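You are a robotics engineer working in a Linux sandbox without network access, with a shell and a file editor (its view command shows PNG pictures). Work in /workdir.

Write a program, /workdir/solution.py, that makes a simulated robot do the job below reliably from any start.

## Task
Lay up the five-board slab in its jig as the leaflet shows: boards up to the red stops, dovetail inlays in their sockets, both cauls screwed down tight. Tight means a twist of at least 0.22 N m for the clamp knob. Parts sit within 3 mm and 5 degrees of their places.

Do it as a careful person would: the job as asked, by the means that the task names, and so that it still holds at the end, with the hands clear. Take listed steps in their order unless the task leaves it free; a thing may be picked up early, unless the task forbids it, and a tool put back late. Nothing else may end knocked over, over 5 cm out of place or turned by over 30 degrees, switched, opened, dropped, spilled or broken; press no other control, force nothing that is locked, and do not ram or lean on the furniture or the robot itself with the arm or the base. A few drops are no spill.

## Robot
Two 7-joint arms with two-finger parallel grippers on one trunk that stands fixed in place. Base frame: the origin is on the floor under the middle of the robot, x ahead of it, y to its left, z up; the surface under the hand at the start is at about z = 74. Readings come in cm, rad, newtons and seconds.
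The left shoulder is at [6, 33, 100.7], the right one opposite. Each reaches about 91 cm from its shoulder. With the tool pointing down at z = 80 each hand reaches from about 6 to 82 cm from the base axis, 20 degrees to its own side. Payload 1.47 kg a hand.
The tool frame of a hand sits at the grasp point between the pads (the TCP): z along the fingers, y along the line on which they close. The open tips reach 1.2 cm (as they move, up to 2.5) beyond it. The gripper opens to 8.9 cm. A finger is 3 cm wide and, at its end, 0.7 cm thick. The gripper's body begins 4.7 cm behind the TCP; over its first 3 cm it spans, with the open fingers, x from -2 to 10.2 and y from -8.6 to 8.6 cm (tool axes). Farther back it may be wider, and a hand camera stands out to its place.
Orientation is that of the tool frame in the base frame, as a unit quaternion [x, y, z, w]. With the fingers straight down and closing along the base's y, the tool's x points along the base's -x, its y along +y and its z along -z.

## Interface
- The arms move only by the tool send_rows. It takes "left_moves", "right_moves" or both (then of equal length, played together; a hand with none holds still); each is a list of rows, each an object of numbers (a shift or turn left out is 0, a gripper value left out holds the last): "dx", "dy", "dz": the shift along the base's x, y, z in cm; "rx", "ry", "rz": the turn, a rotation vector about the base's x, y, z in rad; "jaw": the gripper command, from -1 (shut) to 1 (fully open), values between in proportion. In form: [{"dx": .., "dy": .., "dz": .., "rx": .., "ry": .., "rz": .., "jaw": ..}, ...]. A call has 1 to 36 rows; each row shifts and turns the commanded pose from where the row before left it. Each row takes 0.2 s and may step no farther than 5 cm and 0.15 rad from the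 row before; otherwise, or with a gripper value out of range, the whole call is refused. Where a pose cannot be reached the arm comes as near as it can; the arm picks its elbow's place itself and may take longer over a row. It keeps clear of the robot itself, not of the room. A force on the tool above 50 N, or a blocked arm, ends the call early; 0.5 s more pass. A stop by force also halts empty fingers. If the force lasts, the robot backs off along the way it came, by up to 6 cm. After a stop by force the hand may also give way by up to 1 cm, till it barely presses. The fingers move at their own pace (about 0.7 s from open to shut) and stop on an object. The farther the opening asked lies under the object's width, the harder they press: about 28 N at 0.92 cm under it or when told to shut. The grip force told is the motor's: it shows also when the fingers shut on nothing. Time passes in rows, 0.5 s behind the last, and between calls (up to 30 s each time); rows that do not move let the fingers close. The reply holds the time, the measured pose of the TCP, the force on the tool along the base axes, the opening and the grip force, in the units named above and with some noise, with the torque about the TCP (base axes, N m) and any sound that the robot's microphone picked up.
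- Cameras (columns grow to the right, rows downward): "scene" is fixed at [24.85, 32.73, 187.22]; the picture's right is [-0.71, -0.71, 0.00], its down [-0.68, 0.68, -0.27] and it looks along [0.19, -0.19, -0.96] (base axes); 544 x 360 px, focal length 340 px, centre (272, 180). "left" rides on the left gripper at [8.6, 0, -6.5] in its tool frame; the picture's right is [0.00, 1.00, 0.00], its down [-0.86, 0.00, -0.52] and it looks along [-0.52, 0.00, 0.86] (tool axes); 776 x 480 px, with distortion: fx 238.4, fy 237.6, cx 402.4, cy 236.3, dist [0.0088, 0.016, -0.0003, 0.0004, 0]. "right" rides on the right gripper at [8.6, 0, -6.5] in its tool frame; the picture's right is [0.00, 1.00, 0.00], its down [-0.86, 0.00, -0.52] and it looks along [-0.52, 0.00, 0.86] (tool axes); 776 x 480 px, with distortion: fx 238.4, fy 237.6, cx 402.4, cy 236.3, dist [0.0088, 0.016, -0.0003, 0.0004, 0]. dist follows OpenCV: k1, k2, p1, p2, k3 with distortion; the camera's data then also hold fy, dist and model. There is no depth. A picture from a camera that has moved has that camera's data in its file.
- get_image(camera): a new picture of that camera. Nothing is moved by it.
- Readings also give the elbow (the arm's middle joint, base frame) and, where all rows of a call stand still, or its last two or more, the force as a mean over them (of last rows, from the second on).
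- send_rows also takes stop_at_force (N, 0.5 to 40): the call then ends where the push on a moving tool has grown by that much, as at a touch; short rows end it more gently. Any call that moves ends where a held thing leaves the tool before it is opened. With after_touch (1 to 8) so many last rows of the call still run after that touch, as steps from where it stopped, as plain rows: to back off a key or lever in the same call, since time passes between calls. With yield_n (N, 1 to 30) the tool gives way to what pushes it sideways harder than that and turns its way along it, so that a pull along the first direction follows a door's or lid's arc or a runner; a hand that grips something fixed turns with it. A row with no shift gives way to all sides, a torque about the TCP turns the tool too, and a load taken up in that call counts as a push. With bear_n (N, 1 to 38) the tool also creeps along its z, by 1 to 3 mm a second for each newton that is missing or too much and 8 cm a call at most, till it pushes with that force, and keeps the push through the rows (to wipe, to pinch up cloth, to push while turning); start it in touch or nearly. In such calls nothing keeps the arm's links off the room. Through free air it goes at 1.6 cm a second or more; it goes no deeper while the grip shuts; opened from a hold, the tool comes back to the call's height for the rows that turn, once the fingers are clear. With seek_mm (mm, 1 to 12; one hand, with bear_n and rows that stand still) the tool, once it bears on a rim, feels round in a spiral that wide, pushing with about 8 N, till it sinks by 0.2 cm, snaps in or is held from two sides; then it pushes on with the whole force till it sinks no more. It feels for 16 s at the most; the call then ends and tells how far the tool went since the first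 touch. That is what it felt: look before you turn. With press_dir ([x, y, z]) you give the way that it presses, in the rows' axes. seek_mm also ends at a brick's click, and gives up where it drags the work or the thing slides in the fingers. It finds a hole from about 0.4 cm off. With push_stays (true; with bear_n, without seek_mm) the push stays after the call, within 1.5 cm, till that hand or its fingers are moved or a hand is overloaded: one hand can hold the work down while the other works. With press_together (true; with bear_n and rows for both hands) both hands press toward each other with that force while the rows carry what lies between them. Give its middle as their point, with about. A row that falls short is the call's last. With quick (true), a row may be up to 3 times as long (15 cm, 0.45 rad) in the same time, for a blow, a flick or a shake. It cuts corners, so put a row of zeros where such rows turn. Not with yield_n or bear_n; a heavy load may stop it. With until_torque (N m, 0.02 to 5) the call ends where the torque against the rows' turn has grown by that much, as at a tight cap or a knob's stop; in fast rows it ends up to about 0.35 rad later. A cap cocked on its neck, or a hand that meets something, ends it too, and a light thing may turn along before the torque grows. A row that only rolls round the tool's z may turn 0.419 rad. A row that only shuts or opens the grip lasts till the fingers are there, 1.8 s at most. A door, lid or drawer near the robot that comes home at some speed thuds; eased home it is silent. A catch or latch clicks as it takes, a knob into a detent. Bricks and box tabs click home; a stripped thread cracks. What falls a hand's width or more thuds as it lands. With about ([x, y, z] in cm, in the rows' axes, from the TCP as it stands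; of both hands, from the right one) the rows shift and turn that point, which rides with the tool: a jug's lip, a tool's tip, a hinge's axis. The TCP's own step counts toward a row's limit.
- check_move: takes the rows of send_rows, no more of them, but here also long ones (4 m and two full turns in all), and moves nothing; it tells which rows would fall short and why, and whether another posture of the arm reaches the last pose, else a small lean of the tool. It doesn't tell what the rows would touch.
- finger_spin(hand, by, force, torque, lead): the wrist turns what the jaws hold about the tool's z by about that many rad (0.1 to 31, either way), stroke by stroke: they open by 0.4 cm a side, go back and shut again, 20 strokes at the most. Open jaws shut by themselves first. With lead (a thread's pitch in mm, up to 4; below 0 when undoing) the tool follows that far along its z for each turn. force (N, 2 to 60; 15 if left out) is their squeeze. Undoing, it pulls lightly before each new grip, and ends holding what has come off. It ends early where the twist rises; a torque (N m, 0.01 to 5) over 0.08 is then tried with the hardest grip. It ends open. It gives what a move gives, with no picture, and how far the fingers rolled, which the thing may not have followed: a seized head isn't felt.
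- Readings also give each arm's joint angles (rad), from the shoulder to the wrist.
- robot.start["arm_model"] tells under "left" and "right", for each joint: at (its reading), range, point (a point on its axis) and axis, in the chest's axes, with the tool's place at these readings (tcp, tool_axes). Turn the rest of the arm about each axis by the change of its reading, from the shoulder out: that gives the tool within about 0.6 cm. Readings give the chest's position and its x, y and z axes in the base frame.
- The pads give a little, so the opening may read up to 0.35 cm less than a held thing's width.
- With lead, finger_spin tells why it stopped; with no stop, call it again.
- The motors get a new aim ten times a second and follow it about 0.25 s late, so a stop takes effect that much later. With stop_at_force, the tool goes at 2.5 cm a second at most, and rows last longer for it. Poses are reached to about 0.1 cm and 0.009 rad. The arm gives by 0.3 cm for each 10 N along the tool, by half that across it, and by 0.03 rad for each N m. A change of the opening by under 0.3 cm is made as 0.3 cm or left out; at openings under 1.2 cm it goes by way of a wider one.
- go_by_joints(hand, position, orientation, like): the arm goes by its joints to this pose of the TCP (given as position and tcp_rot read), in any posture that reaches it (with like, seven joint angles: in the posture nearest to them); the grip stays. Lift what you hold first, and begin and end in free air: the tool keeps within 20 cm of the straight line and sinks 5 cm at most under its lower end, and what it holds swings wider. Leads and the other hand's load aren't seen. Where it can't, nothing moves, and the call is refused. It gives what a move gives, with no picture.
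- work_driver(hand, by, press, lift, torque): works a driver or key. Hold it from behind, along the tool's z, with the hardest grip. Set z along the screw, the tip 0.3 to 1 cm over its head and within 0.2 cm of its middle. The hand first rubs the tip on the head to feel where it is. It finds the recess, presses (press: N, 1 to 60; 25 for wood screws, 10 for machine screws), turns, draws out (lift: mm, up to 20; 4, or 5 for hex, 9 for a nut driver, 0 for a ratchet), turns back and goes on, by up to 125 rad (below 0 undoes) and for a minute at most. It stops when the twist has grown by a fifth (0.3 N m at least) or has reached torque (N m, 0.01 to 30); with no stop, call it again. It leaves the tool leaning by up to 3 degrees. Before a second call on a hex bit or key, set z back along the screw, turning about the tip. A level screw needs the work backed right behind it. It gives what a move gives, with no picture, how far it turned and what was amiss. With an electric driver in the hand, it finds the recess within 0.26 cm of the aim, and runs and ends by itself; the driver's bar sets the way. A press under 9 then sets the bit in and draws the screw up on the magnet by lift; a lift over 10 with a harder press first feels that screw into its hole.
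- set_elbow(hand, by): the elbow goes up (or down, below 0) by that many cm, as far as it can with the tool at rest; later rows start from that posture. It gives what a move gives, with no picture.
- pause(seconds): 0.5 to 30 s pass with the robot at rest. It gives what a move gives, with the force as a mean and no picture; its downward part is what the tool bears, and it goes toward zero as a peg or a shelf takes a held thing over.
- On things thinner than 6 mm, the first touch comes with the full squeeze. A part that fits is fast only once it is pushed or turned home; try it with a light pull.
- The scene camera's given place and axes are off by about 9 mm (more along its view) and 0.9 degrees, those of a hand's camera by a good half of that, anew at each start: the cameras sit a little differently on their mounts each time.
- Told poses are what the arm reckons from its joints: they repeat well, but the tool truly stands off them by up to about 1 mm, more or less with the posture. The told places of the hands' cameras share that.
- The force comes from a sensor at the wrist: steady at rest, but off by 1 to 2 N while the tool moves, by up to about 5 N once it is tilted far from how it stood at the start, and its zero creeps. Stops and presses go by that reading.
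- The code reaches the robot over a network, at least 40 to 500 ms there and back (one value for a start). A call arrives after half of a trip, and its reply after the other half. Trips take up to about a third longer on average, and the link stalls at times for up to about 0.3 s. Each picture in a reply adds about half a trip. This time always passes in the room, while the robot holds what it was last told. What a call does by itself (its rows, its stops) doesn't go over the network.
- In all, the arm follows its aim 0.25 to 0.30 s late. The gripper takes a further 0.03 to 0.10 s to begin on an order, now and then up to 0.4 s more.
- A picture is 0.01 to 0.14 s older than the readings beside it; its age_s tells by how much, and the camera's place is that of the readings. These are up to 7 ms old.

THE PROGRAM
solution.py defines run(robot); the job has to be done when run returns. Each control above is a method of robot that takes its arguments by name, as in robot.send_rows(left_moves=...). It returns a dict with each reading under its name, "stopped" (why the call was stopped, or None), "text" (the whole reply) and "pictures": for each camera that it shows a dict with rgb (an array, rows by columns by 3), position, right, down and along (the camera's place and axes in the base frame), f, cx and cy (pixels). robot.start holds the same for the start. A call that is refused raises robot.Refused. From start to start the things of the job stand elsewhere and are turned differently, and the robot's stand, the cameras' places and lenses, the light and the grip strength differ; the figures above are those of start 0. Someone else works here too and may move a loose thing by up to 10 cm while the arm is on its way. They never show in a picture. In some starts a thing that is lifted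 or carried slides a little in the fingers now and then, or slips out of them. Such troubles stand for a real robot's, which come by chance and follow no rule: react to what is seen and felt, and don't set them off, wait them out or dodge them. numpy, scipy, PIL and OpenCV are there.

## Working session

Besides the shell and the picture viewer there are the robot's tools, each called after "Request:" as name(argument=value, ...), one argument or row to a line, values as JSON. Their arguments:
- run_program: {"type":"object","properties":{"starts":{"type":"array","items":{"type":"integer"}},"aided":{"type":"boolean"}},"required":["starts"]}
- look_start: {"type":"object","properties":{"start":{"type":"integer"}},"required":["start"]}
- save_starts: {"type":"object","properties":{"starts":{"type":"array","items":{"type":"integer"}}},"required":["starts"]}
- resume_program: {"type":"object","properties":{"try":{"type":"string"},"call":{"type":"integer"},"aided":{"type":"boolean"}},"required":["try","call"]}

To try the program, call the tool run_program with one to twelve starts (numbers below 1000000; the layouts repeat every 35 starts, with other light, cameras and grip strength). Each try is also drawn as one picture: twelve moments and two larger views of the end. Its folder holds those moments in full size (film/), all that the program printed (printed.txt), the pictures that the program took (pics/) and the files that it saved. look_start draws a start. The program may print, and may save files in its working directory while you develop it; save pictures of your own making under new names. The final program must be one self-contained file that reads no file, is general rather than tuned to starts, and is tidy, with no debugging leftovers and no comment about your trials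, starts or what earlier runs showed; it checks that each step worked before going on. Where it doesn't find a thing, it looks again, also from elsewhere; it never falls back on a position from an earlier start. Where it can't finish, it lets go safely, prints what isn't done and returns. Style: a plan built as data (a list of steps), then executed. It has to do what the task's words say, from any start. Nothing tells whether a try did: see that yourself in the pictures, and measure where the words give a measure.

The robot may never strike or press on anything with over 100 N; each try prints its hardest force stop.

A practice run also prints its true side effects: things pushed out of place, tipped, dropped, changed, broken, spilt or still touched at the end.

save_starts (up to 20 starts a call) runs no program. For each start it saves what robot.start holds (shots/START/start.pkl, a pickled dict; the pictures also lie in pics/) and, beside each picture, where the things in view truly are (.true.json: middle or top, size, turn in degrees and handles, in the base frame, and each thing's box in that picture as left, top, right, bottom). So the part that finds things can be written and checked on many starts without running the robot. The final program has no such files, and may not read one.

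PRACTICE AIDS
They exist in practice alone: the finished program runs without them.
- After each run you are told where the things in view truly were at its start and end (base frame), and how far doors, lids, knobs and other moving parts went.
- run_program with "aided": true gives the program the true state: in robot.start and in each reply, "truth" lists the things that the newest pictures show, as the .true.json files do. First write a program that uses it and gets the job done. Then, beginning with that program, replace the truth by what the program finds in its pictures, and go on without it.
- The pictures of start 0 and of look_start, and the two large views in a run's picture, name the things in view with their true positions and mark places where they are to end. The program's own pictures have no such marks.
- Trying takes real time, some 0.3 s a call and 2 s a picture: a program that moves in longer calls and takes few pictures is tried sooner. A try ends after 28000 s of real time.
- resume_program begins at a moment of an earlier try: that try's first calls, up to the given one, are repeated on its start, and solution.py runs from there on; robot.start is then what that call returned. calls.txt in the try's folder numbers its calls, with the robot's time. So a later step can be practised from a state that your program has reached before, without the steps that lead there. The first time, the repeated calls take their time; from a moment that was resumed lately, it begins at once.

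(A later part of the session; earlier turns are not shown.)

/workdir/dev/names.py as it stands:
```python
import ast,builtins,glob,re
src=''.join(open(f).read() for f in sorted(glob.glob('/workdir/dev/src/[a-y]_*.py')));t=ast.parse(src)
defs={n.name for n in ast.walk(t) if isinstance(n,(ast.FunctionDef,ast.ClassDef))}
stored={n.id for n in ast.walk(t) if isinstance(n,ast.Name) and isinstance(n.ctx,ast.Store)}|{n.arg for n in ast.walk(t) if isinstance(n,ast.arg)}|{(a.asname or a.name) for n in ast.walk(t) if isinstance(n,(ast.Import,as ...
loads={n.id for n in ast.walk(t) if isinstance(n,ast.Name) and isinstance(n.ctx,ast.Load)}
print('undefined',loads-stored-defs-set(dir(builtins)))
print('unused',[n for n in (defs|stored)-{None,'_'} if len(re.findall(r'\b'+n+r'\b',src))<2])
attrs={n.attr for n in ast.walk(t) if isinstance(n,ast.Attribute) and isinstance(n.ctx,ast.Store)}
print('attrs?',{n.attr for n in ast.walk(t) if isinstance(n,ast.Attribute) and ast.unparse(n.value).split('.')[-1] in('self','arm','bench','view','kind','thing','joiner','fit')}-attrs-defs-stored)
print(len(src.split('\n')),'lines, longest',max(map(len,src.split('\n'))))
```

Request:
resume_program(
  try="039_start284",
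  call=1441,
  aided=true,
)

```text
start 284: the program ran to its end; ended at 2341 s after 2 calls; force stops 0; side effects: none; picture: runs/040_start284/film.png
truly, at the start (base frame, cm): grey slab board middle [40.0, 25.1, 75.0], turned -92.0 degrees; dovetail inlay middle [50.6, -37.2, 75.2], turned -44.0 degrees; dovetail inlay middle [34.8, -37.1, 75.2], turned 165.0 degrees; pink slab board middle [62.8, 32.4, 75.0], turned -132.0 degrees; dovetail inlay middle [57.6, -8.9, 75.2], turned 15.0 degrees; dovetail inlay middle [38.3, -42.5, 75.2], turned -61.0 degrees; cream slab board middle [26.2, 27.8, 75.0], turned 87.0 degrees; dovetail inlay middle [37.4, -50.0, 75.2], turned 177.0 degrees; red slab board middle [47.2, 25.3, 75.0], turned 89.0 degrees; dovetail inlay middle [61.2, -57.4, 75.2], turned 174.0 degrees; dovetail inlay middle [55.9, -44.5, 75.2], turned 101.0 degrees; brown slab board middle [33.4, 26.5, 75.0], turned -91.0 degrees; clamping caul middle [36.9, -22.8, 75.0], turned -88.0 degrees; clamping caul middle [40.1, -29.7, 75.0], turned -93.0 degrees; clamp knob middle [59.4, -38.7, 75.0], turned 15.0 degrees; clamp knob middle [48.9, -50.7, 75.0], turned -59.0 degrees
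truly, at the end (base frame, cm): grey slab board middle [32.8, -5.0, 78.0], turned -90.0 degrees; dovetail inlay middle [39.4, -2.9, 79.2], turned 90.0 degrees; dovetail inlay middle [35.0, 1.0, 79.2], turned -90.0 degrees; pink slab board middle [37.2, -5.0, 78.0], turned -90.0 degrees; dovetail inlay middle [35.0, -8.0, 79.2], turned 90.0 degrees; dovetail inlay middle [39.4, -11.2, 79.2], turned 90.0 degrees; cream slab board middle [41.6, -5.0, 78.0], turned -90.0 degrees; dovetail inlay middle [48.2, -0.5, 79.2], turned -90.0 degrees; red slab board middle [46.0, -5.0, 78.0], turned -90.0 degrees; dovetail inlay middle [48.2, -10.1, 79.2], turned -90.0 degrees; dovetail inlay middle [43.8, -6.4, 79.2], turned 90.0 degrees; brown slab board middle [50.4, -5.0, 78.0], turned -90.0 degrees; clamping caul middle [40.5, -15.5, 80.0], turned -90.0 degrees; clamping caul middle [40.5, 5.5, 80.0], turned -90.0 degrees; clamp knob middle [54.5, 5.5, 82.0], turned 26.0 degrees; clamp knob middle [26.5, 5.5, 82.0], turned 0.0 degrees
left [('grey slab board', None), ('dovetail inlay', None), ('dovetail inlay', None), ('pink slab board', None), ('dovetail inlay', None), ('dovetail inlay', None), ('cream slab board', None), ('dovetail inlay', None), ('red slab board', None), ('dovetail inlay', None), ('dovetail inlay', None), ('brown slab board', None), ('clamping caul', None), ('clamping caul', None), ('clamp knob', None), ('clamp knob', None)]
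right [('grey slab board', None), ('dovetail inlay', None), ('dovetail inlay', None), ('pink slab board', None), ('dovetail inlay', None), ('dovetail inlay', None), ('cream slab board', None), ('dovetail inlay', None), ('red slab board', None), ('dovetail inlay', None), ('dovetail inlay', None), ('brown slab board', None), ('clamping caul', None), ('clamping caul', None), ('clamp knob', None), ('clamp knob', None)]
```

```bash
cd /workdir && cp dev/solution_final_v10.py solution.py && cmp solution.py runs/039_start284/solution.py && echo restored; d=$(ls -d runs/* | tail -1); echo $d; ls $d/pics | tail -6
```

```text
restored
runs/040_start284
1514_left.json
1514_left.png
1515_right.json
1515_right.png
```

View /workdir/runs/040_start284/pics/1515_right.png

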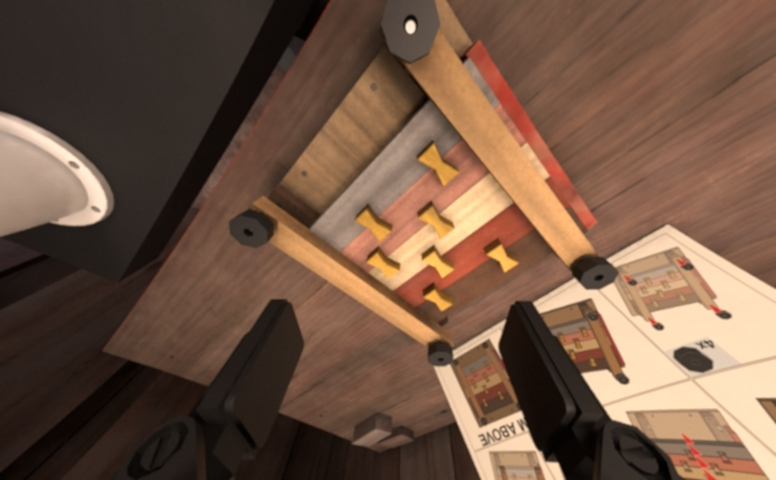

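```bash
cd /workdir && cmp solution.py runs/039_start313/solution.py && echo "final file = tried file"; python3 -m py_compile solution.py && python3 dev/names.py; sed -n 1,22p solution.py; echo ...; grep -n "open(\|\.load(\|pickle\|truth\|sleep" solution.py | grep -v "arm.load\|self.load"; grep -n "^TIGHT\|SNUG.*=" solution.py; grep -n "#" solution.py | grep -v "# ----" | cut -c1-170; echo; for d in runs/038_* runs/039_*; do grep -v "laid up" $d/printed.txt | sed "s|^|${d##*start}: |"; done
```

```text
final file = tried file
undefined set()
unused []
attrs? set()
2046 lines, longest 120
"""Lay up the five-board slab: boards, dovetail inlays, cauls, clamp knobs.

Lengths are in cm and angles in degrees unless said otherwise; a pose is a 4 x 4 matrix.
Things are found by their colour and then measured by fitting their edges to the pictures
of the hand cameras, which are first calibrated on the jig.
"""
from contextlib import suppress
from copy import copy
from dataclasses import dataclass
from functools import lru_cache
from itertools import islice, product

import cv2
import numpy as np
from scipy.ndimage import gaussian_filter, map_coordinates
from scipy.optimize import least_squares
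from scipy.spatial import ConvexHull
from scipy.spatial.transform import Rotation

# ---------------------------------------------------------------- poses


...
94:SNUG, TIGHT = 0.27, 0.42  # N m: the job asks for 0.22, and a reading may overshoot what the knob holds
82:# The jig's frame lies on the bench under the middle of its plate, with x toward the two red
83:# stops and y toward the red fence. A part's frame lies under its middle, and has the jig's
84:# axes once the part is in its place.
94:SNUG, TIGHT = 0.27, 0.42  # N m: the job asks for 0.22, and a reading may overshoot what the knob holds
96:# From the leaflet: the boards from the stops on, and the y of the sockets along each joint.
321:# How far a measured pose may be off in each of its six directions before the fit (cm, rad).
975:SPARES = (2.0, 1.3, 0.8)  # how much wider than a part the jaws open, as there is room
976:FLAT = 5.0  # a part that slants less than this lies flat
978:HANDY_SPOT = pose_at(45, 0, BENCH_Z)  # where the hands have the most freedom
980:           (24, 90), (-24, 90), (30, 90), (24, 45), (-24, 45), (30, 45))  # tilt and angle for turning a knob
1077:        reach = 1.1 if kind is KNOB else 0.5  # the two arms' reckonings of one spot differ by some millimetres
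1340:# The hand's yaw and the spot of the jig that it looks at: turning shows the mount's shift, shifting shows its turn.
1343:THREE_SIDES = ((-80, -50, -110, -140), (0, 25, -25), (80, 50, 110, 140))  # the hand's yaws, in order of preference
1518:        if thing.failures < 3 and not bench.confirms(arm.picture(), thing):  # one hard to make out is left to the feel
1567:        if kind is CAUL and max(fits, key=merit).support < 0.85:  # it swivels easily between the pads
1816:            if np.linalg.norm(twist_between(first_hold, arm.load_pose)[3:]) > 0.18:  # it needs a fresh grip
1833:        if self.snagged:  # a socket takes its inlay only while its halves are flush
1935:            share = 1.0 if count < 18 else 0.75  # a weak grip slips short of the full margin
1945:            return fit.seen > 0.4 and fit.support < (0.3 if part.kind is CAUL else 0.38)  # knobs hide a caul's ends
1971:                back, arm.taken_at = arm.taken_at, None  # the way back is tried once only

273: lay the brown board: the brown board is no longer where it was
273: lay the grey board: the grey board slipped out of the fingers
273: lay the grey board: the grey board slipped out of the fingers
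284: lay the cream board: the cream board is no longer where it was
284: lay the cream board: the cream board is no longer where it was
284: lay the pink board: the pink board slipped out of the fingers
284: lay the pink board: the pink board slipped out of the fingers
284: set inlay 1 between cream and pink: the inlay catches and does not go in
289: set inlay 1 between brown and red: the inlay slipped out of the fingers
289: fit the left caul: the caul slipped out of the fingers
292: set inlay 1 between red and cream: the inlay slipped out of the fingers
295: set inlay 1 between pink and grey: the inlay catches and does not go in
298: set inlay 1 between pink and grey: the inlay catches and does not go in
302: lay the grey board: the grey board slipped out of the fingers
302: set inlay 1 between red and cream: the inlay catches and does not go in
305: fit the right caul: the caul is no longer where it was
310: lay the brown board: the brown board slipped out of the fingers
310: set inlay 2 between brown and red: the inlay slipped out of the fingers
310: set inlay 2 between cream and pink: the inlay is no longer where it was
```

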